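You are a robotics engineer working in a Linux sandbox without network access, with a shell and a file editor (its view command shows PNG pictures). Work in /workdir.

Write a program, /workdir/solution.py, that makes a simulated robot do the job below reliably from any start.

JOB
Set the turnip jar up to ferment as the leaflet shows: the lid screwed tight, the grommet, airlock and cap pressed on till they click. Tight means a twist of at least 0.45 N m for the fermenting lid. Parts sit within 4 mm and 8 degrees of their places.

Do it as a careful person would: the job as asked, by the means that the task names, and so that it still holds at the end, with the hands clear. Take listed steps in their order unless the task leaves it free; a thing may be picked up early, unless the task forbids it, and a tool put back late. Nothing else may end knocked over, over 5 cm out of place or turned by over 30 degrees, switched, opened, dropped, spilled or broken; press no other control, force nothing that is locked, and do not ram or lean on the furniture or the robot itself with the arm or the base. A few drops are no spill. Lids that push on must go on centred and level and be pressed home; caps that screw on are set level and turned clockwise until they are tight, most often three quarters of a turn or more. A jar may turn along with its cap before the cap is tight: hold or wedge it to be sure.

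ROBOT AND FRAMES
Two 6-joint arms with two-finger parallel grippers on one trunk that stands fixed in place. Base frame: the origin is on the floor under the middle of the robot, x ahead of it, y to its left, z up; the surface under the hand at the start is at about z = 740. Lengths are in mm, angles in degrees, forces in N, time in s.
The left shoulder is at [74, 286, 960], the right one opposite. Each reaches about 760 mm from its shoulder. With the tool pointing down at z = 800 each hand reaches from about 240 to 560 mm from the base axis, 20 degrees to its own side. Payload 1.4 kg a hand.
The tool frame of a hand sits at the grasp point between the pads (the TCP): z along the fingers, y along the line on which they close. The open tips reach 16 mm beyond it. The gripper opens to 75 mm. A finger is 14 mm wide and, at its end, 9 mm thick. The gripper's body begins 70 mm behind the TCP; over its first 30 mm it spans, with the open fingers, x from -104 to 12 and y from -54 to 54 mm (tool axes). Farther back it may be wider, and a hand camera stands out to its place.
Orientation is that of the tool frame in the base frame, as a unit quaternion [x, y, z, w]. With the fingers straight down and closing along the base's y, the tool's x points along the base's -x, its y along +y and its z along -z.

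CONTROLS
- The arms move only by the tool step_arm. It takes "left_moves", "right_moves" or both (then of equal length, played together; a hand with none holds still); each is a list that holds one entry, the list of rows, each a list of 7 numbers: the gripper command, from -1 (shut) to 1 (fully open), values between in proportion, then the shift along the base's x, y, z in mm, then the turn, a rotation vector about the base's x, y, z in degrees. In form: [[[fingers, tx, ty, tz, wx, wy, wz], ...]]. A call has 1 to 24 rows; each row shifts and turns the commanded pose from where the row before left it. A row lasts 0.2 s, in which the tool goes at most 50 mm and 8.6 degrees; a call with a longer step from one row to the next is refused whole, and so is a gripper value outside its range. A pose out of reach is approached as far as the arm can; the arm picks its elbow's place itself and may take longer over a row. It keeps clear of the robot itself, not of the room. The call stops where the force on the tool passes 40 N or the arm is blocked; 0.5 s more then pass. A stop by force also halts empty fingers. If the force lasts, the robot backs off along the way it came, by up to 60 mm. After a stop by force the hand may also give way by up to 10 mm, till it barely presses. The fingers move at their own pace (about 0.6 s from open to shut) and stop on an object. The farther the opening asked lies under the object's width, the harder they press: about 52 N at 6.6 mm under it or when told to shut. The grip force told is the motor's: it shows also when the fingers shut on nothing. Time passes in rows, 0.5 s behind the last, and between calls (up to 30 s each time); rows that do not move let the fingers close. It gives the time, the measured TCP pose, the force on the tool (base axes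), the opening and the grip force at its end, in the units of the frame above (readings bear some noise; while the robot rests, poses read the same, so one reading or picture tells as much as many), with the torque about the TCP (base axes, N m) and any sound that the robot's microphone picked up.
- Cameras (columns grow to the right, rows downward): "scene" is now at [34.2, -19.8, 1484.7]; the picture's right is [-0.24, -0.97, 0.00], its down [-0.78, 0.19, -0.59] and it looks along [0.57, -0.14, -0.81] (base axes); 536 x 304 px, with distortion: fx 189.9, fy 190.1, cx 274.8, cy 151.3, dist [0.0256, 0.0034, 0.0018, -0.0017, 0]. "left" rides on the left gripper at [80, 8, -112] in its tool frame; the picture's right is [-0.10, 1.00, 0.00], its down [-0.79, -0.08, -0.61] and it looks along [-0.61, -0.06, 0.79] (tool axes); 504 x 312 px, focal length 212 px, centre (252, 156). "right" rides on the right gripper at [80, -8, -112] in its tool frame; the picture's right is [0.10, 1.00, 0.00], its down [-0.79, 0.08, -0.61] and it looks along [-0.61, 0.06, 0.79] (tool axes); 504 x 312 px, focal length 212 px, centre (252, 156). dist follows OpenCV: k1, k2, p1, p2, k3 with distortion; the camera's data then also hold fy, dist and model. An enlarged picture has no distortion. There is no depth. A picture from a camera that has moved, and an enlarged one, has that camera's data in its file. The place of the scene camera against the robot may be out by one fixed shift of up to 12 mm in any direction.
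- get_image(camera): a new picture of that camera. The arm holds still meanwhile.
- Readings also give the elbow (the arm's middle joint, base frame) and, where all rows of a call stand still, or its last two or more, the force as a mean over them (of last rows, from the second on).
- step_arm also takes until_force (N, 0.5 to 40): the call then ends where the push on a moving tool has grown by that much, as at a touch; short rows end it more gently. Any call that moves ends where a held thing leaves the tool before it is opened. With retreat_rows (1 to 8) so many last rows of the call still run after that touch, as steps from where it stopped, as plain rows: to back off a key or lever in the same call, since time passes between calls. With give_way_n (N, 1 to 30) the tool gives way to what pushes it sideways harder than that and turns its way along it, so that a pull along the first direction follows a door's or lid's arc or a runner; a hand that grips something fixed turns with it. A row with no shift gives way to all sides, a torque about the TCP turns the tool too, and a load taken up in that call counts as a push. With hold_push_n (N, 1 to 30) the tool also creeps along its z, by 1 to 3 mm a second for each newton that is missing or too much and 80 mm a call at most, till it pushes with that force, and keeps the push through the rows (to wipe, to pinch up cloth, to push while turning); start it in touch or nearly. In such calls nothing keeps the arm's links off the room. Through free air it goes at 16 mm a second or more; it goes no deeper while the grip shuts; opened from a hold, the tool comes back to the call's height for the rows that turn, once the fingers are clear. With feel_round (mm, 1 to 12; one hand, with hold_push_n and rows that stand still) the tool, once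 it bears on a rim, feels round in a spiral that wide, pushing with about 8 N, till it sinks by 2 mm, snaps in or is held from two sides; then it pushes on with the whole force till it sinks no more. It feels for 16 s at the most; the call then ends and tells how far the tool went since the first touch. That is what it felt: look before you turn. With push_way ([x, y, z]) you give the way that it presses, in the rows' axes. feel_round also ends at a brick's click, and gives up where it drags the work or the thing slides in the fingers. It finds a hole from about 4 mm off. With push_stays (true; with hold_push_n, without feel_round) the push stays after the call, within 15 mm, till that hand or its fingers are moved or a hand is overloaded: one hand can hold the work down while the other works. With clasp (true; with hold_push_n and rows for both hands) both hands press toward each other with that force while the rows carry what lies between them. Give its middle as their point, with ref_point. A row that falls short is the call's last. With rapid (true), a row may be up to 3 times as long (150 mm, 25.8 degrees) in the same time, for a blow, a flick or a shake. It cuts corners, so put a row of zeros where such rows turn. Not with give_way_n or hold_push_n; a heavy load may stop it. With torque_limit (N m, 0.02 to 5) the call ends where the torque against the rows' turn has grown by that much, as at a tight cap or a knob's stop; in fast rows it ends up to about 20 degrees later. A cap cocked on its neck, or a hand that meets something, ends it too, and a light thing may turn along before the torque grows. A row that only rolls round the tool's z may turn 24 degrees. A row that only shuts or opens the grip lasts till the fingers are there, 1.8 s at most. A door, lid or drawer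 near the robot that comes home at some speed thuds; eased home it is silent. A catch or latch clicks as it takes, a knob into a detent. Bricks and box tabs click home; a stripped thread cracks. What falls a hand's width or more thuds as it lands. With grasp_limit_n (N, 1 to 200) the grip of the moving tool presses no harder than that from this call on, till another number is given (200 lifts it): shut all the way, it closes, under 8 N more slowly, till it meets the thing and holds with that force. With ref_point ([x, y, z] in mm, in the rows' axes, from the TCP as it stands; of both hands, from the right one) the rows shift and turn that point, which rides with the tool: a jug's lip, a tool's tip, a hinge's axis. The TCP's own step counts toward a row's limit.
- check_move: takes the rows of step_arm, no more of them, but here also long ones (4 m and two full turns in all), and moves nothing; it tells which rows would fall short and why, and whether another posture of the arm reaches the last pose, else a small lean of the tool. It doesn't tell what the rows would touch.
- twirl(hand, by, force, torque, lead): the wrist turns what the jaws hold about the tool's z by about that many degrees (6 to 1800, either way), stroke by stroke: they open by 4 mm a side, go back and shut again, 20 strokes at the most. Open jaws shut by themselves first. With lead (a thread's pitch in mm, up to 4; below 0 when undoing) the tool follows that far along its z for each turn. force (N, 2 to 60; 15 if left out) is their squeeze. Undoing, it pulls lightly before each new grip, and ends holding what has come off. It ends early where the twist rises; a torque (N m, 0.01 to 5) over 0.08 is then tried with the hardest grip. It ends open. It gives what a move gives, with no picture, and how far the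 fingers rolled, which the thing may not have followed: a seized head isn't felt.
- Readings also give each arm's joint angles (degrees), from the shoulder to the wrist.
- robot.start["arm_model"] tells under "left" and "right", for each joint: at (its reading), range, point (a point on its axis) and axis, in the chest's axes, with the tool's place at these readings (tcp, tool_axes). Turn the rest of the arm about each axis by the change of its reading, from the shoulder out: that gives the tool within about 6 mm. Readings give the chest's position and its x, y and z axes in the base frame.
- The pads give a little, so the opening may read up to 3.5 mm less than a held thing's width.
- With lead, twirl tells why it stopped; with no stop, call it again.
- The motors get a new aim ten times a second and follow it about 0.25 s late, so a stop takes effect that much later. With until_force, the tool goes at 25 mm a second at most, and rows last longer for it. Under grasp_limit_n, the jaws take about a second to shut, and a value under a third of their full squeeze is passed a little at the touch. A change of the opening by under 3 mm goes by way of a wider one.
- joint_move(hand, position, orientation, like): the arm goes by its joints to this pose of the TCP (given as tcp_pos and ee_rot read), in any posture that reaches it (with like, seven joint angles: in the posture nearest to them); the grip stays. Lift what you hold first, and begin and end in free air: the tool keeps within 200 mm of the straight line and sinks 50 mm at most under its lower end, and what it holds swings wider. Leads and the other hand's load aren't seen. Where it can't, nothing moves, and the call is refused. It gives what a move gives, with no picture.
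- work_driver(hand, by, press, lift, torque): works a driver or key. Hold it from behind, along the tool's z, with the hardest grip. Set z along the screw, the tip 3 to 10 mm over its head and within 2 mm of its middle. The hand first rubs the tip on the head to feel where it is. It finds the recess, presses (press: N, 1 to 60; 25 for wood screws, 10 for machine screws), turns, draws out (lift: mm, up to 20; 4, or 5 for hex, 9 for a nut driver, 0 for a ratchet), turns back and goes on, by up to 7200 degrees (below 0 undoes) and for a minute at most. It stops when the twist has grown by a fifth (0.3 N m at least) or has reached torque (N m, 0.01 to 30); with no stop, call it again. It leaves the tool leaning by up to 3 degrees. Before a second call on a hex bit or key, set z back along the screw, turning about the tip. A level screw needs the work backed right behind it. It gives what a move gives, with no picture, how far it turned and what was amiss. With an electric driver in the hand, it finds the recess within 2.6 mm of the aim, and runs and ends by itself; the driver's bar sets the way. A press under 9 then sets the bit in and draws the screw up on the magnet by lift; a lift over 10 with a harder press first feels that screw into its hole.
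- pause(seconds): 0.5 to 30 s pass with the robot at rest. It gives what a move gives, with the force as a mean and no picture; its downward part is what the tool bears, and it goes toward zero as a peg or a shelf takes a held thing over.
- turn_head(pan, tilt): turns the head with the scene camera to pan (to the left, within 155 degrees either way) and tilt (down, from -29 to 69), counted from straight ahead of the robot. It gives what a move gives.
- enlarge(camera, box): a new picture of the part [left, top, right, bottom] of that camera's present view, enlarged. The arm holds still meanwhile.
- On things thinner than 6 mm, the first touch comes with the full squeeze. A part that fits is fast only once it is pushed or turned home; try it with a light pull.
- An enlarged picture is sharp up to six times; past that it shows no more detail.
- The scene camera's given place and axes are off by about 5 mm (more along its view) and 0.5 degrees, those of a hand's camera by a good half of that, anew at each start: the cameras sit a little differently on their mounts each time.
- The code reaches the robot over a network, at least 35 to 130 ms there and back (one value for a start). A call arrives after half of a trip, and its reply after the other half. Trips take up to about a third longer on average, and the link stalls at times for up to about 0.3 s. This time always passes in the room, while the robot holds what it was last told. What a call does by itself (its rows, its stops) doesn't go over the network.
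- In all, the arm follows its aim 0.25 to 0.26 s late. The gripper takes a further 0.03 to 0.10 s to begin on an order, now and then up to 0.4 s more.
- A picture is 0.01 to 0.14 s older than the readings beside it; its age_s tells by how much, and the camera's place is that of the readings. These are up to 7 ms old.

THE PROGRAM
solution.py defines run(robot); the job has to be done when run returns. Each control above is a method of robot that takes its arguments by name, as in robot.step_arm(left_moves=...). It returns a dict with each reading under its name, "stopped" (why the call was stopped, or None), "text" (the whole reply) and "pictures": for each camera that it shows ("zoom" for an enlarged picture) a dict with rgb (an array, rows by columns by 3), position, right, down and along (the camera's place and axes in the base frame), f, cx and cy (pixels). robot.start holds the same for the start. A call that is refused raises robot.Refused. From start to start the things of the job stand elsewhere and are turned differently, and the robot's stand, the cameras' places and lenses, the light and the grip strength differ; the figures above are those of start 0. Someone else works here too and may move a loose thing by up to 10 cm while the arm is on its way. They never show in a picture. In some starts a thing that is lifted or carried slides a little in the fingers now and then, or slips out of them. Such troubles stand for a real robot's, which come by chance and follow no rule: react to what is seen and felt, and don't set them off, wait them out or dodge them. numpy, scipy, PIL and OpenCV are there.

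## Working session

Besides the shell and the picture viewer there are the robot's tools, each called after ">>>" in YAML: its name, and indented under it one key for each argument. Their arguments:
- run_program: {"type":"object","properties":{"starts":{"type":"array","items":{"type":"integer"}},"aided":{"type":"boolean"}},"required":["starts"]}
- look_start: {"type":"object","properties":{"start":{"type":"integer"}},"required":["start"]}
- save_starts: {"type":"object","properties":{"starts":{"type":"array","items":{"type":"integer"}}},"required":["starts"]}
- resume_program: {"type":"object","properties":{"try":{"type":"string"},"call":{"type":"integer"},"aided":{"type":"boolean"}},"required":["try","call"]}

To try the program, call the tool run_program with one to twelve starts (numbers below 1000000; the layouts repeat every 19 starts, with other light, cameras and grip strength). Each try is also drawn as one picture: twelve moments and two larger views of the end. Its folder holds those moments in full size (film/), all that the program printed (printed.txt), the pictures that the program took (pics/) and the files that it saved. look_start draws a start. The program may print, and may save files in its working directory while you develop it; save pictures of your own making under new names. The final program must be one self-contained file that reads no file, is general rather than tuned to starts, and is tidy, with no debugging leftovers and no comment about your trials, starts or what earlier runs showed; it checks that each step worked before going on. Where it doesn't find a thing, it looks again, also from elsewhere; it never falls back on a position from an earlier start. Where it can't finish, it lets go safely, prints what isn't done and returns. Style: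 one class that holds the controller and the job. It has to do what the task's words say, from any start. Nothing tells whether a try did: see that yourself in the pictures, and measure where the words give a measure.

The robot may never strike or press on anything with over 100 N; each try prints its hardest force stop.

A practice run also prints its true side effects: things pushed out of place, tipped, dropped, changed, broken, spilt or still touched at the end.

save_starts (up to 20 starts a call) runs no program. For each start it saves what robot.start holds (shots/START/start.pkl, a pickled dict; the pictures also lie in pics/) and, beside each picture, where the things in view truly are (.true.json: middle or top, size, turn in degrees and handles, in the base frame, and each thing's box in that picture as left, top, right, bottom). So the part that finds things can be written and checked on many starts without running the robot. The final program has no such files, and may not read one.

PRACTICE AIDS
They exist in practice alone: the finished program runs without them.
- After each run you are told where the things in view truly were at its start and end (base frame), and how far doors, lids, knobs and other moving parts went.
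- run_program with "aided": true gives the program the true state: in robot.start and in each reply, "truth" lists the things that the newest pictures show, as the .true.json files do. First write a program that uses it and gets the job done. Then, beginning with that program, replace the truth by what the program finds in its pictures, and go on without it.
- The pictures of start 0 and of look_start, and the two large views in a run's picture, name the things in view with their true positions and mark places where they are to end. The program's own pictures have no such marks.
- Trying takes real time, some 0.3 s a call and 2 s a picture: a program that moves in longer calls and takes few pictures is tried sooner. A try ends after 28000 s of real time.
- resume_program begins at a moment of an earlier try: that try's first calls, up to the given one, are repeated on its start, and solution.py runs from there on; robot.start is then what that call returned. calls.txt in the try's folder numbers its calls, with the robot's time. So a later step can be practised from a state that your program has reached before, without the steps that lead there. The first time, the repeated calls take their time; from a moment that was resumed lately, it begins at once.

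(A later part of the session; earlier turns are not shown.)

>>> run_program:
  starts: [220,221,222,223,224,225,226,227,228,229,230,236]

```text
start 220: the program ran to its end; ended at 1324 s after 659 calls; force stops 0; side effects: none; picture: runs/060_start220/film.png
truly, at the start (base frame, mm): turnip jar middle [476.0, 86.0, 815.0], turned 170.0 degrees; pickle follower middle [272.0, 385.0, 769.0], turned 165.0 degrees; stoneware weight middle [261.0, 240.0, 747.0], turned 174.0 degrees; stoneware weight middle [298.0, 100.0, 747.0], turned 119.0 degrees; jar gasket middle [481.0, 260.0, 761.0], turned -90.0 degrees; airlock bell middle [376.0, -305.0, 757.0], turned 89.0 degrees; fermenting lid middle [483.0, -71.0, 766.0], turned -158.0 degrees; lid grommet middle [371.0, -17.0, 750.0], turned -150.0 degrees; airlock cup middle [299.0, -262.0, 782.0], turned 112.0 degrees; airlock cap middle [528.0, -274.0, 755.0], turned -73.0 degrees; grey fermenting board middle [426.0, -155.0, 754.0], turned -90.0 degrees; white fermenting board middle [426.0, 315.0, 748.0], turned -90.0 degrees; fermenting leaflet middle [671.0, -21.0, 873.0], turned -90.0 degrees
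truly, at the end (base frame, mm): turnip jar middle [445.0, 66.0, 815.0], turned 63.0 degrees; pickle follower middle [453.0, 86.0, 862.0], turned -62.0 degrees; jar gasket middle [455.0, 85.0, 888.0], turned 148.0 degrees; airlock bell middle [454.0, 85.0, 951.0], turned 129.0 degrees; fermenting lid middle [455.0, 85.0, 895.0], turned -94.0 degrees; airlock cup middle [455.0, 85.0, 940.0], turned 110.0 degrees; airlock cap middle [455.0, 85.0, 972.0], turned -34.0 degrees; white fermenting board middle [426.0, 315.0, 748.0], turned -90.0 degrees; grey fermenting board middle [426.0, -155.0, 754.0], turned -90.0 degrees
Trouble: the weight does not go in
Not done: a joint of the airlock, which has sprung open

start 221: the program ran to its end; ended at 1338 s after 646 calls; force stops 0; side effects: none; picture: runs/060_start221/film.png
truly, at the start (base frame, mm): turnip jar middle [486.0, -21.0, 815.0], turned -118.0 degrees; pickle follower middle [384.0, 167.0, 770.0], turned 90.0 degrees; stoneware weight middle [385.0, 293.0, 753.0], turned -60.0 degrees; stoneware weight middle [600.0, 256.0, 755.0], turned 62.0 degrees; jar gasket middle [581.0, 160.0, 761.0], turned -90.0 degrees; airlock bell middle [507.0, -361.0, 765.0], turned 153.0 degrees; fermenting lid middle [583.0, -212.0, 766.0], turned 92.0 degrees; lid grommet middle [376.0, -147.0, 750.0], turned 168.0 degrees; airlock cup middle [472.0, -191.0, 782.0], turned -109.0 degrees; airlock cap middle [387.0, -420.0, 747.0], turned -165.0 degrees; grey fermenting board middle [530.0, -264.0, 754.0], turned -88.0 degrees; white fermenting board middle [526.0, 215.0, 748.0], turned -90.0 degrees
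truly, at the end (base frame, mm): turnip jar middle [481.0, -49.0, 815.0], turned 80.0 degrees; pickle follower middle [486.0, -30.0, 862.0], turned -91.0 degrees; stoneware weight middle [486.0, -30.0, 863.0], turned 90.0 degrees; stoneware weight middle [486.0, -30.0, 849.0], turned -108.0 degrees; jar gasket middle [484.0, -28.0, 888.0], turned 75.0 degrees; airlock bell middle [485.0, -27.0, 951.0], turned -167.0 degrees; fermenting lid middle [485.0, -28.0, 895.0], turned 154.0 degrees; lid grommet middle [485.0, -28.0, 914.0], turned 168.0 degrees; airlock cup middle [485.0, -28.0, 940.0], turned -144.0 degrees; airlock cap middle [485.0, -28.0, 973.0], turned -146.0 degrees
Trouble: the lid does not go in
Trouble: the cup is not where it was seen
The jar is set up.

start 222: the program ran to its end; ended at 1266 s after 594 calls; force stops 0; side effects: none; picture: runs/060_start222/film.png
truly, at the start (base frame, mm): turnip jar middle [486.0, 30.0, 815.0], turned -90.0 degrees; pickle follower middle [359.0, 215.0, 772.0], turned -171.0 degrees; stoneware weight middle [351.0, 417.0, 747.0], turned -72.0 degrees; stoneware weight middle [506.0, 366.0, 755.0], turned 39.0 degrees; jar gasket middle [520.0, 238.0, 761.0], turned -81.0 degrees; airlock bell middle [376.0, -191.0, 765.0], turned -5.0 degrees; fermenting lid middle [360.0, 64.0, 758.0], turned -83.0 degrees; lid grommet middle [313.0, -129.0, 750.0], turned -15.0 degrees; airlock cup middle [562.0, -337.0, 774.0], turned 134.0 degrees; airlock cap middle [580.0, -8.0, 747.0], turned -76.0 degrees; white fermenting board middle [458.0, 284.0, 748.0], turned -81.0 degrees; grey fermenting board middle [476.0, -205.0, 754.0], turned -90.0 degrees
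truly, at the end (base frame, mm): turnip jar middle [485.0, 30.0, 815.0], turned -107.0 degrees; pickle follower middle [480.0, 9.0, 862.0], turned 152.0 degrees; stoneware weight middle [480.0, 8.0, 849.0], turned -21.0 degrees; jar gasket middle [478.0, 10.0, 888.0], turned -138.0 degrees; airlock bell middle [477.0, 10.0, 951.0], turned 16.0 degrees; fermenting lid middle [478.0, 10.0, 895.0], turned 85.0 degrees; airlock cup middle [478.0, 10.0, 940.0], turned 172.0 degrees; airlock cap middle [479.0, 10.0, 973.0], turned 124.0 degrees; white fermenting board middle [458.0, 284.0, 748.0], turned -81.0 degrees; grey fermenting board middle [476.0, -205.0, 754.0], turned -90.0 degrees
Trouble: the left arm stopped: stopped in row 9 (left hand): the held thing left the tool; the commanded pose is now the measured one
The jar is set up.

start 223: the program ran to its end; ended at 1332 s after 657 calls; force stops 0; side effects: none; picture: runs/060_start223/film.png
truly, at the start (base frame, mm): turnip jar middle [488.0, 85.0, 815.0], turned 163.0 degrees; pickle follower middle [342.0, 304.0, 772.0], turned 26.0 degrees; stoneware weight middle [475.0, 397.0, 755.0], turned -166.0 degrees; stoneware weight middle [369.0, 477.0, 754.0], turned 140.0 degrees; jar gasket middle [502.0, 280.0, 761.0], turned -97.0 degrees; airlock bell middle [316.0, -265.0, 750.0], turned 91.0 degrees; fermenting lid middle [590.0, -275.0, 763.0], turned 11.0 degrees; lid grommet middle [340.0, 86.0, 750.0], turned -109.0 degrees; airlock cup middle [354.0, -18.0, 774.0], turned 115.0 degrees; airlock cap middle [314.0, -179.0, 747.0], turned -137.0 degrees; white fermenting board middle [454.0, 341.0, 748.0], turned -97.0 degrees; grey fermenting board middle [476.0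, -155.0, 754.0], turned -90.0 degrees
truly, at the end (base frame, mm): turnip jar middle [460.0, 80.0, 815.0], turned 65.0 degrees; pickle follower middle [470.0, 100.0, 862.0], turned -81.0 degrees; stoneware weight middle [471.0, 99.0, 849.0], turned 60.0 degrees; stoneware weight middle [470.0, 99.0, 863.0], turned -48.0 degrees; jar gasket middle [469.0, 99.0, 888.0], turned 151.0 degrees; airlock bell middle [469.0, 99.0, 951.0], turned -101.0 degrees; fermenting lid middle [469.0, 99.0, 895.0], turned 137.0 degrees; airlock cup middle [469.0, 99.0, 940.0], turned 136.0 degrees; airlock cap middle [469.0, 99.0, 973.0], turned -155.0 degrees; white fermenting board middle [454.0, 341.0, 748.0], turned -97.0 degrees
Trouble: the fingers do not get down to the cap
The jar is set up.

start 224: the program ran to its end; ended at 1203 s after 566 calls; force stops 0; side effects: none; picture: runs/060_start224/film.png
truly, at the start (base frame, mm): turnip jar middle [431.0, -123.0, 815.0], turned -99.0 degrees; pickle follower middle [330.0, 227.0, 772.0], turned -9.0 degrees; stoneware weight middle [311.0, -57.0, 747.0], turned 28.0 degrees; stoneware weight middle [441.0, 232.0, 755.0], turned 95.0 degrees; jar gasket middle [481.0, 60.0, 761.0], turned -90.0 degrees; airlock bell middle [564.0, -120.0, 757.0], turned -25.0 degrees; fermenting lid middle [499.0, -289.0, 766.0], turned 107.0 degrees; lid grommet middle [279.0, -389.0, 751.0], turned -72.0 degrees; airlock cup middle [350.0, -512.0, 774.0], turned -28.0 degrees; airlock cap middle [505.0, -451.0, 755.0], turned 170.0 degrees; grey fermenting board middle [426.0, -355.0, 754.0], turned -90.0 degrees; white fermenting board middle [426.0, 115.0, 748.0], turned -90.0 degrees
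truly, at the end (base frame, mm): turnip jar middle [434.0, -123.0, 815.0], turned -103.0 degrees; pickle follower middle [429.0, -144.0, 862.0], turned -23.0 degrees; stoneware weight middle [430.0, -143.0, 849.0], turned -6.0 degrees; stoneware weight middle [429.0, -144.0, 863.0], turned 61.0 degrees; jar gasket middle [430.0, -144.0, 888.0], turned -109.0 degrees; airlock bell middle [428.0, -145.0, 951.0], turned -55.0 degrees; fermenting lid middle [430.0, -144.0, 895.0], turned -62.0 degrees; lid grommet middle [430.0, -144.0, 914.0], turned 75.0 degrees; airlock cup middle [430.0, -144.0, 940.0], turned 71.0 degrees; airlock cap middle [430.0, -144.0, 973.0], turned -150.0 degrees; grey fermenting board middle [426.0, -355.0, 754.0], turned -90.0 degrees
Trouble: the cup does not go in
The jar is set up.

start 225: the program ran to its end; ended at 1205 s after 606 calls; force stops 0; side effects: none; picture: runs/060_start225/film.png
truly, at the start (base frame, mm): turnip jar middle [481.0, -19.0, 815.0], turned 27.0 degrees; pickle follower middle [329.0, 65.0, 768.0], turned 176.0 degrees; stoneware weight middle [304.0, 277.0, 747.0], turned 86.0 degrees; stoneware weight middle [487.0, 343.0, 753.0], turned 142.0 degrees; jar gasket middle [531.0, 160.0, 761.0], turned -90.0 degrees; airlock bell middle [311.0, -148.0, 757.0], turned -77.0 degrees; fermenting lid middle [544.0, -203.0, 766.0], turned 86.0 degrees; lid grommet middle [470.0, -282.0, 758.0], turned 13.0 degrees; airlock cup middle [333.0, -372.0, 774.0], turned 22.0 degrees; airlock cap middle [578.0, -390.0, 752.0], turned 12.0 degrees; white fermenting board middle [476.0, 215.0, 748.0], turned -90.0 degrees; grey fermenting board middle [485.0, -249.0, 754.0], turned -94.0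 degrees
truly, at the end (base frame, mm): turnip jar middle [474.0, -20.0, 815.0], turned 9.0 degrees; pickle follower middle [494.0, -18.0, 862.0], turned 140.0 degrees; stoneware weight middle [494.0, -18.0, 849.0], turned 78.0 degrees; stoneware weight middle [494.0, -18.0, 863.0], turned 14.0 degrees; jar gasket middle [494.0, -16.0, 888.0], turned -141.0 degrees; airlock bell middle [493.0, -16.0, 951.0], turned -99.0 degrees; fermenting lid middle [495.0, -16.0, 895.0], turned -97.0 degrees; lid grommet middle [495.0, -16.0, 914.0], turned 42.0 degrees; airlock cup middle [495.0, -16.0, 940.0], turned 90.0 degrees; airlock cap middle [495.0, -16.0, 973.0], turned 104.0 degrees; white fermenting board middle [476.0, 215.0, 748.0], turned -90.0 degrees; grey fermenting board middle [485.0, -249.0, 754.0], turned -94.0 degrees
The jar is set up.

start 226: the program ran to its end; ended at 1256 s after 619 calls; force stops 0; side effects: none; picture: runs/060_start226/film.png
truly, at the start (base frame, mm): turnip jar middle [450.0, -58.0, 815.0], turned -119.0 degrees; pickle follower middle [448.0, 100.0, 772.0], turned 2.0 degrees; stoneware weight middle [415.0, 192.0, 755.0], turned 171.0 degrees; stoneware weight middle [558.0, 330.0, 752.0], turned -44.0 degrees; jar gasket middle [596.0, 138.0, 761.0], turned -86.0 degrees; airlock bell middle [681.0, -396.0, 750.0], turned -96.0 degrees; fermenting lid middle [615.0, -151.0, 763.0], turned 152.0 degrees; lid grommet middle [494.0, -284.0, 758.0], turned 46.0 degrees; airlock cup middle [375.0, -390.0, 774.0], turned 0.0 degrees; airlock cap middle [381.0, -198.0, 752.0], turned 137.0 degrees; grey fermenting board middle [526.0, -305.0, 754.0], turned -90.0 degrees; white fermenting board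 middle [537.0, 189.0, 748.0], turned -86.0 degrees
truly, at the end (base frame, mm): turnip jar middle [450.0, -61.0, 815.0], turned -121.0 degrees; pickle follower middle [439.0, -78.0, 862.0], turned -17.0 degrees; stoneware weight middle [440.0, -78.0, 849.0], turned 149.0 degrees; stoneware weight middle [439.0, -78.0, 863.0], turned -141.0 degrees; jar gasket middle [440.0, -79.0, 888.0], turned -111.0 degrees; airlock bell middle [437.0, -78.0, 951.0], turned -98.0 degrees; fermenting lid middle [440.0, -79.0, 895.0], turned -26.0 degrees; lid grommet middle [440.0, -79.0, 914.0], turned 81.0 degrees; airlock cup middle [440.0, -79.0, 940.0], turned 39.0 degrees; airlock cap middle [440.0, -79.0, 973.0], turned 167.0 degrees; grey fermenting board middle [526.0, -305.0, 754.0], turned -90.0 degrees
The jar is set up.

start 227: the program ran to its end; ended at 1253 s after 585 calls; force stops 0; side effects: none; picture: runs/060_start227/film.png
truly, at the start (base frame, mm): turnip jar middle [431.0, -28.0, 815.0], turned -180.0 degrees; pickle follower middle [300.0, 153.0, 772.0], turned -79.0 degrees; stoneware weight middle [296.0, 310.0, 755.0], turned 30.0 degrees; stoneware weight middle [497.0, 291.0, 755.0], turned 82.0 degrees; jar gasket middle [468.0, 145.0, 761.0], turned -89.0 degrees; airlock bell middle [562.0, -13.0, 757.0], turned -115.0 degrees; fermenting lid middle [406.0, -415.0, 762.0], turned -103.0 degrees; lid grommet middle [566.0, -349.0, 752.0], turned 126.0 degrees; airlock cup middle [269.0, 20.0, 774.0], turned 116.0 degrees; airlock cap middle [263.0, -253.0, 747.0], turned -38.0 degrees; grey fermenting board middle [426.0, -255.0, 754.0], turned -90.0 degrees; white fermenting board middle [412.0, 199.0, 748.0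], turned -89.0 degrees
truly, at the end (base frame, mm): turnip jar middle [402.0, -47.0, 815.0], turned 65.0 degrees; pickle follower middle [410.0, -27.0, 862.0], turned 146.0 degrees; stoneware weight middle [410.0, -27.0, 849.0], turned -53.0 degrees; jar gasket middle [411.0, -28.0, 888.0], turned 138.0 degrees; airlock bell middle [409.0, -28.0, 951.0], turned -108.0 degrees; fermenting lid middle [410.0, -28.0, 895.0], turned 17.0 degrees; lid grommet middle [410.0, -28.0, 914.0], turned -173.0 degrees; airlock cup middle [410.0, -28.0, 940.0], turned 74.0 degrees; airlock cap middle [411.0, -28.0, 973.0], turned -68.0 degrees; grey fermenting board middle [443.0, -252.0, 754.0], turned -91.0 degrees; white fermenting board middle [412.0, 199.0, 748.0], turned -89.0 degrees
Trouble: the weight is not where it was seen
The jar is set up.

start 228: the program ran to its end; ended at 1250 s after 598 calls; force stops 0; side effects: none; picture: runs/060_start228/film.png
truly, at the start (base frame, mm): turnip jar middle [545.0, -4.0, 815.0], turned 78.0 degrees; pickle follower middle [309.0, 190.0, 768.0], turned 14.0 degrees; stoneware weight middle [352.0, 22.0, 747.0], turned -129.0 degrees; stoneware weight middle [321.0, 309.0, 752.0], turned 110.0 degrees; jar gasket middle [527.0, 177.0, 761.0], turned -89.0 degrees; airlock bell middle [315.0, -85.0, 757.0], turned 97.0 degrees; fermenting lid middle [613.0, -346.0, 763.0], turned 91.0 degrees; lid grommet middle [442.0, -222.0, 758.0], turned 144.0 degrees; airlock cup middle [438.0, -285.0, 782.0], turned 110.0 degrees; airlock cap middle [447.0, -412.0, 747.0], turned 142.0 degrees; grey fermenting board middle [476.0, -255.0, 754.0], turned -90.0 degrees; white fermenting board middle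 [471.0, 231.0, 748.0], turned -89.0 degrees
truly, at the end (base frame, mm): turnip jar middle [544.0, -3.0, 815.0], turned 65.0 degrees; pickle follower middle [551.0, 17.0, 862.0], turned -51.0 degrees; stoneware weight middle [551.0, 17.0, 849.0], turned -124.0 degrees; stoneware weight middle [552.0, 16.0, 863.0], turned 105.0 degrees; jar gasket middle [552.0, 16.0, 888.0], turned -114.0 degrees; airlock bell middle [551.0, 15.0, 951.0], turned 152.0 degrees; fermenting lid middle [552.0, 16.0, 895.0], turned -67.0 degrees; lid grommet middle [552.0, 16.0, 914.0], turned 174.0 degrees; airlock cup middle [552.0, 16.0, 940.0], turned 139.0 degrees; airlock cap middle [553.0, 16.0, 973.0], turned 123.0 degrees; white fermenting board middle [471.0, 231.0, 748.0], turned -89.0 degrees; grey fermenting board middle [476.0, -255.0, 754.0], turned -90.0 degrees
Trouble: the gasket has not gone home
The jar is set up.

start 229: the program ran to its end; ended at 1051 s after 517 calls; force stops 0; side effects: none; picture: runs/060_start229/film.png
truly, at the start (base frame, mm): turnip jar middle [501.0, 50.0, 815.0], turned 91.0 degrees; pickle follower middle [522.0, 341.0, 772.0], turned 16.0 degrees; stoneware weight middle [287.0, 334.0, 755.0], turned 165.0 degrees; stoneware weight middle [331.0, 80.0, 747.0], turned 49.0 degrees; jar gasket middle [461.0, 231.0, 761.0], turned -94.0 degrees; airlock bell middle [278.0, -351.0, 757.0], turned -108.0 degrees; fermenting lid middle [451.0, -106.0, 766.0], turned 72.0 degrees; lid grommet middle [263.0, -111.0, 750.0], turned 93.0 degrees; airlock cup middle [511.0, -243.0, 782.0], turned 74.0 degrees; airlock cap middle [429.0, -252.0, 755.0], turned -124.0 degrees; white fermenting board middle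 [410.0, 290.0, 748.0], turned -94.0 degrees; grey fermenting board middle [428.0, -191.0, 754.0], turned -92.0 degrees
truly, at the end (base frame, mm): turnip jar middle [501.0, 52.0, 815.0], turned 89.0 degrees; pickle follower middle [503.0, 73.0, 862.0], turned -17.0 degrees; jar gasket middle [502.0, 73.0, 888.0], turned -103.0 degrees; airlock bell middle [500.0, 73.0, 951.0], turned 13.0 degrees; fermenting lid middle [502.0, 73.0, 895.0], turned -96.0 degrees; airlock cup middle [502.0, 73.0, 940.0], turned 104.0 degrees; airlock cap middle [502.0, 73.0, 973.0], turned -80.0 degrees; white fermenting board middle [410.0, 290.0, 748.0], turned -94.0 degrees; grey fermenting board middle [429.0, -191.0, 754.0], turned -92.0 degrees
The jar is set up.

start 230: the program ran to its end; ended at 282 s after 178 calls; force stops 0; side effects: none; picture: runs/060_start230/film.png
truly, at the start (base frame, mm): turnip jar middle [466.0, 28.0, 815.0], turned -81.0 degrees; pickle follower middle [417.0, 324.0, 772.0], turned -174.0 degrees; stoneware weight middle [334.0, 64.0, 747.0], turned -148.0 degrees; stoneware weight middle [584.0, -22.0, 747.0], turned 154.0 degrees; jar gasket middle [535.0, 216.0, 761.0], turned -91.0 degrees; airlock bell middle [335.0, -368.0, 757.0], turned 7.0 degrees; fermenting lid middle [480.0, -261.0, 766.0], turned 13.0 degrees; lid grommet middle [472.0, -356.0, 750.0], turned 178.0 degrees; airlock cup middle [612.0, -259.0, 774.0], turned 141.0 degrees; airlock cap middle [345.0, -38.0, 747.0], turned -150.0 degrees; grey fermenting board middle [476.0, -205.0, 754.0], turned -90.0 degrees; white fermenting board middle [481.0, 273.0, 748.0], turned -91.0 degrees
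truly, at the end (base frame, mm): turnip jar middle [466.0, 28.0, 815.0], turned -82.0 degrees; pickle follower middle [470.0, 6.0, 862.0], turned 157.0 degrees; stoneware weight middle [470.0, 7.0, 849.0], turned -147.0 degrees; stoneware weight middle [584.0, -22.0, 747.0], turned 154.0 degrees; jar gasket middle [535.0, 216.0, 761.0], turned -91.0 degrees; airlock bell middle [335.0, -368.0, 757.0], turned 7.0 degrees; fermenting lid middle [480.0, -261.0, 766.0], turned 13.0 degrees; lid grommet middle [472.0, -356.0, 750.0], turned 178.0 degrees; airlock cup middle [612.0, -259.0, 774.0], turned 141.0 degrees; airlock cap middle [345.0, -38.0, 747.0], turned -150.0 degrees; white fermenting board middle [481.0, 273.0, 748.0], turned -91.0 degrees; grey fermenting board middle [476.0, -205.0, 754.0], turned -90.0 degrees
Trouble: no way to bring the weight to the jar
Trouble: no way to bring the weight to the jar
Trouble: no way to bring the weight to the jar
Trouble: no way to bring the weight to the jar
Trouble: no way to bring the weight to the jar
Trouble: no way to bring the weight to the jar
Trouble: no way to bring the weight to the jar
Trouble: no way to bring the weight to the jar
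Not done: weight, gasket, lid, grommet, cup, bell, cap, tightening the lid

start 236: the program ran to its end; ended at 1571 s after 786 calls; force stops 0; side effects: none; picture: runs/060_start236/film.png
truly, at the start (base frame, mm): turnip jar middle [597.0, 12.0, 815.0], turned 0.0 degrees; pickle follower middle [361.0, 26.0, 764.0], turned -19.0 degrees; stoneware weight middle [483.0, 246.0, 755.0], turned -136.0 degrees; stoneware weight middle [365.0, 209.0, 747.0], turned 95.0 degrees; jar gasket middle [581.0, 160.0, 761.0], turned -90.0 degrees; airlock bell middle [527.0, -121.0, 757.0], turned -34.0 degrees; fermenting lid middle [569.0, -232.0, 766.0], turned 156.0 degrees; lid grommet middle [398.0, -67.0, 750.0], turned -17.0 degrees; airlock cup middle [379.0, -207.0, 774.0], turned 42.0 degrees; airlock cap middle [534.0, -371.0, 755.0], turned 44.0 degrees; grey fermenting board middle [526.0, -255.0, 754.0], turned -90.0 degrees; white fermenting board middle [526.0, 215.0, 748.0], turned -90.0 degrees
truly, at the end (base frame, mm): turnip jar middle [594.0, 3.0, 815.0], turned -30.0 degrees; pickle follower middle [613.0, -6.0, 862.0], turned -39.0 degrees; stoneware weight middle [612.0, -6.0, 849.0], turned 174.0 degrees; stoneware weight middle [612.0, -6.0, 863.0], turned 57.0 degrees; jar gasket middle [613.0, -7.0, 888.0], turned -141.0 degrees; airlock bell middle [612.0, -5.0, 952.0], turned 5.0 degrees; fermenting lid middle [613.0, -7.0, 895.0], turned -60.0 degrees; lid grommet middle [613.0, -7.0, 915.0], turned -4.0 degrees; airlock cup middle [613.0, -7.0, 941.0], turned 75.0 degrees; airlock cap middle [612.0, -6.0, 977.0], turned 51.0 degrees
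Trouble: the grommet is not where it was seen
Trouble: the cap hangs askew
Trouble: the jar is not where it was seen
Trouble: the jar is not where it was seen
Trouble: the jar is not where it was seen
Trouble: the jar is not where it was seen
Trouble: the jar is not where it was seen
Trouble: the jar is not where it was seen
Trouble: the jar is not where it was seen
Not done: cap, a joint of the airlock, which has sprung open
```

```bash
cd /workdir && cp solution.py tmp/solution_060.py && cat src/95_dev.py build.sh; tail -62 runs/060_start220/calls.txt | awk '{printf "%s %s %s | ", $1,$2,$4} END {print ""}'
```

```text
# ================================================================ DEV HARNESS (not in final)
import pickle, time, traceback, zlib, base64, builtins
np.set_printoptions(precision=1, suppress=True, linewidth=200)
LOG, VIEWS, TROUBLES = [], [], []
DEV = Data(bot=None, n=0, t0=time.process_time(), last=None, out=None, fits=[])
def short(t): return t['name'].split()[0] if 'board' in t['name'] else t['name'].split()[-1]
def true_of(name, at):
    c = [t for t in (DEV.bot.now.get('truth') or []) if short(t) == name]
    if not c: return None
    t = min(c, key=lambda t: norm(at - t['centre']))
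    return Data(at=np.array(t['centre']) + (21.5 * level(t['yaw']) if name == 'jar' else 0), tilt=t['tilt'], yaw=t['yaw'])
def say(*a): builtins.print(f"[{DEV.n}]", *a, file=DEV.out, flush=True)
def print(*a):
    say('>>', *a); TROUBLES.append(f"{DEV.n}:" + ' '.join(map(str, a)).replace('Trouble: ', '').replace('the ', '')[:60])
def versus(name, at):
    t = true_of(name, at.at)
    return f'{at.at} T{angle(at.axis, UP):.1f}' + (f' err{at.at - t.at} T{t.tilt} y{t.yaw:.0f}' if t else '')
def wrap_method(name, after, before=None):
    old = getattr(Fermenter, name)
    def new(self, *a, **k):
        if before: before(self, *a, **k)
        try:
            r = old(self, *a, **k)
        except Exception as e:
            if not getattr(e, 'told', 0):
                e.told = 1; say('RAISE', name, repr(e)[:150], sc())
                if not isinstance(e, RuntimeError): say(traceback.format_exc()[-700:])
            raise
        after(self, r, *a, **k); return r
    setattr(Fermenter, name, new)
def a_call(self, r, control, **k):
    DEV.n += 1
    slim = dict(r, pictures={c: {a: b for a, b in p.items() if a != 'rgb'} for c, p in r.get('pictures', {}).items()})
    LOG.append((control, k, slim))
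    if r.get('stopped'): say('STOPPED', r['stopped'][:150])
    if r.get('heard'): say('HEARD', r['heard'], r.get('left_force' if 'left_moves' in k else 'right_force'))
wrap_method('call', a_call)
def a_look(self, v, name, *a, **k):
    v.n = DEV.n; DEV.fits = []
    VIEWS.append(dict(n=DEV.n, camera=name, eye=v.eye, axes=v.axes, colour=self.cameras[name].colour, hidden=zlib.compress(np.uint8(v.hidden).tobytes()), fits=[]))
wrap_method('look', a_look)
_fit = fit
def fit(names, start, view, others=(), *a, **k):
    r = _fit(names, start, view, others, *a, **k); DEV.last = (names, r, view, others); DEV.fits.append(r)
    if VIEWS and getattr(view, 'n', -1) == VIEWS[-1]['n']:
        VIEWS[-1]['fits'].append((names, pose(start.at, start.axis), [(n, pose(o.at, o.axis)) for n, o in others], a, r))
    return r
_closed = closed_end_of
def closed_end_of(name, part, view):
    r = _closed(name, part, view); say('closed end', name, r); return r
def sc(f=None): f = f or (DEV.last and DEV.last[1]); return 'sc%.2f/%.2f' % (f.score, f.seen) if f else ''
def yaws(self): return [(short(x), x['centre'][2], x['yaw']) for x in self.now.get('truth') or [] if short(x) in ('lid', 'jar')]
def checkpoint(self, *a):
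    state = {k: v for k, v in vars(self).items() if k not in ('robot', 'now')}
    pickle.dump(state, open(f'state_{DEV.n:03d}.pkl', 'wb'))
    say('--- step', len(self.fitted), (ORDER + ['end'])[len(self.fitted)], '%.0fs' % self.now['time_s'], 'cpu%.0f' % (time.process_time() - DEV.t0))
def listing(s): return ' '.join(t.name[:3] + ('' if t.axis[2] > .9 else '_T%.0f' % angle(t.axis, UP)) for t in s.things)
wrap_method('step', lambda *a: None, checkpoint)
wrap_method('survey', lambda s, r: say('survey', listing(s), 'jar', s.jar.at, round(s.handle), s.handle_seen))
wrap_method('seek', lambda s, r, n: say('seek', listing(s)))
wrap_method('calibrate', lambda s, r, h: say('calib', h, s.cameras[h].error[:9], s.cameras[h].shift, s.arms[h].friction * 10, len(s.sightings)))
wrap_method('inspect', lambda s, r, h, t, **k: say('inspect', t.name, sc(), versus(t.name, r)))
def a_load(s, r, h):
    l = s.arms[h].load
    say('load', sc(max(DEV.fits, key=lambda f: f.evidence)), 'n%d gap' % len(DEV.fits), s.gap(h), l.at, 'phi%.0f' % heading_of(-l.axis[[2, 0]]), versus(l.name, s.load_pose(h)))
wrap_method('check_load', a_load)
wrap_method('refit', lambda s, r, v, t, *a, **k: say('refit', t.name, sc(), versus(t.name, DEV.last[1]), (t.at - s.jar.at)[:2] if t.name == 'follower' else ''))
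wrap_method('sight_jar', lambda s, r, h: say('sight', DEV.last[0], sc(), versus(DEV.last[0], DEV.last[1])))
def hd(axes): return heading_of(-axes[:, 0] + axes[:, 2])
def plan_text(r): return f'{r.hand} L{r.hold.level:.0f} a{r.hold.aside:.0f} r{r.hold.roll:.0f} tilt{r.tilt:.0f} cost{r.cost:.1f} to hd{hd(r.axes_there):.0f} ' + (f'STOPOVER {r.stopover.at} {r.stopover.axis}' if r.stopover else '')
wrap_method('pick', lambda *a: None, lambda s, t, r: say('pick', t.name, 'hd%.0f' % hd(r.axes), plan_text(r)))
wrap_method('plan_onward', lambda s, r, h: say('onward', plan_text(r)))
wrap_method('vantage', lambda s, r, *a: say('vantage', r, s.tool(r).at))
wrap_method('enter', lambda s, r, h, at, axes, meet: say('enter', r, s.tool(h).at - at, meet))
def a_lean(s, r, h, at, axes, before, force, radius=0.0, rows=4):
    if rows > 1: say('  lean', force, radius or '', s.tool(h).at - at, s.now[h + '_force'], versus(s.arms[h].load.name, s.load_pose(h)))
wrap_method('lean', a_lean)
def stackz(s): return [(short(x)[:3], x['centre'][2], x['tilt']) for x in s.now.get('truth') or [] if short(x) in ('grommet', 'cup', 'cap') and x['centre'][2] > 880]
wrap_method('press_home', lambda s, r, h, name, axes, high: say('press_home', name, 'high%.1f' % high, 'clicks', s.clicks, stackz(s)))
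wrap_method('grasp', lambda s, r, h, t, hold, axes, **k: say('grasp', t.name, 'gap', s.gap(h), (s.tool(h).at - tool_at(t, hold, axes)), s.now[h + '_force']))
wrap_method('sight_placed', lambda s, r, h: say('confirm', s.placed.name, sc(r[0]), 'off', r[0].at - r[1].at, versus(s.placed.name, r[0])))
wrap_method('stroke', lambda s, r, h, way, *a: say('stroke', h, 'first%.0f span%.0f tilt%.0f' % (way.first, way.span, way.tilt), 'turned%.0f' % r[0], r[1], yaws(s)))
wrap_method('plan_hold', lambda s, r: say('hold', {k: (v if k == 'hand' else round(float(v), 1)) for k, v in vars(r).items() if k != 'place'}))
wrap_method('hold_handle', lambda s, r, h: say('handle gap', s.gap(h.hand), yaws(s)))
def a_slide(s, r, h, down, onward=False):
    l, name = s.arms[h].load, ORDER[len(s.fitted)]; t, c = true_of(name, s.tool(h).at), true_of('cup' if name in ('cap', 'bell') else 'lid', s.tool(h).at)
    T = s.tool(h); here = s.load_pose(h).at if l else T.at + T.axes @ PAD - (SHAPES[name].height / 2 + TIP) * UP
    say('  slide %.1f' % down, name if l else 'tips', here - s.seat(name).at, s.now[h + '_force'], 'true', t.at - c.at if t and c else '')
wrap_method('slide', a_slide)
wrap_method('sight_cap', lambda s, r, h: say('sight_cap', sc(r), 'low%.0f' % heading_of(r.axis), versus('cap', r), 'rel', true_of('cap', r.at).at - true_of('cup', r.at).at if true_of('cup', r.at) else ''))
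wrap_method('nudge', lambda s, r, c: say('nudge', r[0], 'hd%.0f' % hd(r[1]), stackz(s)))
def b_across(s, h): DEV.was = s.arms[h].load.at.copy()
def a_across(s, r, h):
    t, c = true_of('cap', s.tool(h).at), true_of('cup', s.tool(h).at); T = s.tool(h)
    say('across', [sc(f) for f in DEV.fits], 'miss', T.axes @ (s.arms[h].load.at - DEV.was), 'rel', s.load_pose(h).at - s.seat('cap').at, 'true', t.at - c.at if t and c else '')
wrap_method('sight_across', a_across, b_across)
def b_creep(s, h, at, *a): DEV.track = []; DEV.goal = (h, at)
def c_track(s, *a, **k):
    if getattr(DEV, 'goal', None): T = s.tool(DEV.goal[0]); DEV.track.append(T.at + T.axes @ PAD - DEV.goal[1])
def a_creep(s, r, h, at, *a):
    c_track(s); DEV.goal = None; t = np.array(DEV.track); say('  creep', len(t) - 1, 'from', t[0], 'to', t[-1], 'lowest %.1f' % t[:, 2].min())
wrap_method('creep', a_creep, b_creep); wrap_method('play', lambda *a, **k: None, c_track)
def f_true(s):
    f, j = true_of('follower', s.jar.at), true_of('jar', s.jar.at); return (f.at - j.at)[:2] if f and j else ''
wrap_method('sight_follower', lambda s, r: say('follower off', r, 'true', f_true(s)))
def a_seat(s, r, h, under, *a):
    if s.arms[h].load and s.arms[h].load.name == 'follower' and s.fitted:
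        p = s.load_pose(h); say('  held stem', (p.at + 21 * p.axis - s.jar.at)[:2], 'true', f_true(s))
wrap_method('check_seat', a_seat)
wrap_method('barred', lambda s, r, *a: r and say('barred'))
wrap_method('attempt', lambda *a: None)
RESUME = None
def run(robot):
    DEV.out = open('dev.txt', 'w')
    DEV.bot = b = Fermenter(robot)
    if RESUME:
        DEV.n = RESUME[0]
        vars(b).update(pickle.loads(zlib.decompress(base64.b64decode(RESUME[1]))))
        for h in SIDES:
            vars(b).setdefault('placed', None)
            b.play(h, b.tremble(h, b.arms[h].aim[None])); off = b.joints(h) - b.arms[h].aim
            if abs(off).max() > 1: say('RESYNC', h, off)
            b.arms[h].aim = b.joints(h)
    try:
        globals().get('experiment', Fermenter.work)(b)
    except Exception:
        builtins.print(traceback.format_exc()[-900:])
    finally:
        say('END cpu%.0f' % (time.process_time() - DEV.t0))
        builtins.print(' | '.join(TROUBLES)[-400:])
        pickle.dump(dict(log=LOG, views=VIEWS, first=RESUME[0] if RESUME else 0), open('log.pkl', 'wb'))
#!/bin/bash
# build.sh | build.sh final | build.sh resume runs/X/state_N.pkl [experiment.py]
cd /workdir; cat src/[0-8]*.py > solution.py
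if [ "$1" != final ]; then
  cat src/95_dev.py >> solution.py
  if [ "$1" = resume ]; then
    python - "$2" >> solution.py <<'P'
import sys, zlib, base64, re
print('RESUME =', (int(re.findall(r'state_(\d+)', sys.argv[1])[0]), base64.b64encode(zlib.compress(open(sys.argv[1], 'rb').read())).decode()))
P
    [ -n "$3" ] && cat "$3" >> solution.py
  elif [ -n "$1" ]; then cat "$1" >> solution.py
  fi
fi
python -c "import ast;ast.parse(open('solution.py').read())"; wc -l solution.py
598 1205.9 step_arm | 599 1208.1 step_arm | 600 1210.7 step_arm | 601 1211.9 step_arm | 602 1214.7 step_arm | 603 1217.1 step_arm | 604 1219.7 step_arm | 605 1220.9 step_arm | 606 1223.7 step_arm | 607 1226.1 step_arm | 608 1228.6 step_arm | 609 1229.8 step_arm | 610 1232.8 step_arm | 611 1234.7 step_arm | 612 1237.3 step_arm | 613 1238.5 step_arm | 614 1241.3 step_arm | 615 1243.3 step_arm | 616 1245.9 step_arm | 617 1247.1 step_arm | 618 1249.9 step_arm | 619 1252.3 step_arm | 620 1254.9 step_arm | 621 1256.1 step_arm | 622 1259.1 step_arm | 623 1261.1 step_arm | 624 1263.7 step_arm | 625 1264.9 step_arm | 626 1267.7 step_arm | 627 1269.9 step_arm | 628 1272.5 step_arm | 629 1273.7 step_arm | 630 1277.5 step_arm | 631 1278.6 step_arm | 632 1279.8 step_arm | 633 1281.0 step_arm | 634 1282.2 step_arm | 635 1283.4 step_arm | 636 1284.6 step_arm | 637 1285.8 step_arm | 638 1288.2 step_arm | 639 1289.2 step_arm | 640 1290.2 step_arm | 641 1291.2 step_arm | 642 1292.2 step_arm | 643 1293.2 step_arm | 644 1294.2 step_arm | 645 1295.3 step_arm | 646 1296.3 step_arm | 647 1297.3 step_arm | 648 1298.3 step_arm | 649 1299.5 step_arm | 650 1302.7 step_arm | 651 1302.8 enlarge | 652 1304.5 step_arm | 653 1305.7 step_arm | 654 1307.1 step_arm | 655 1310.5 step_arm | 656 1315.3 step_arm | 657 1318.3 step_arm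 | 658 1322.9 step_arm | 659 1324.3 step_arm | 
```

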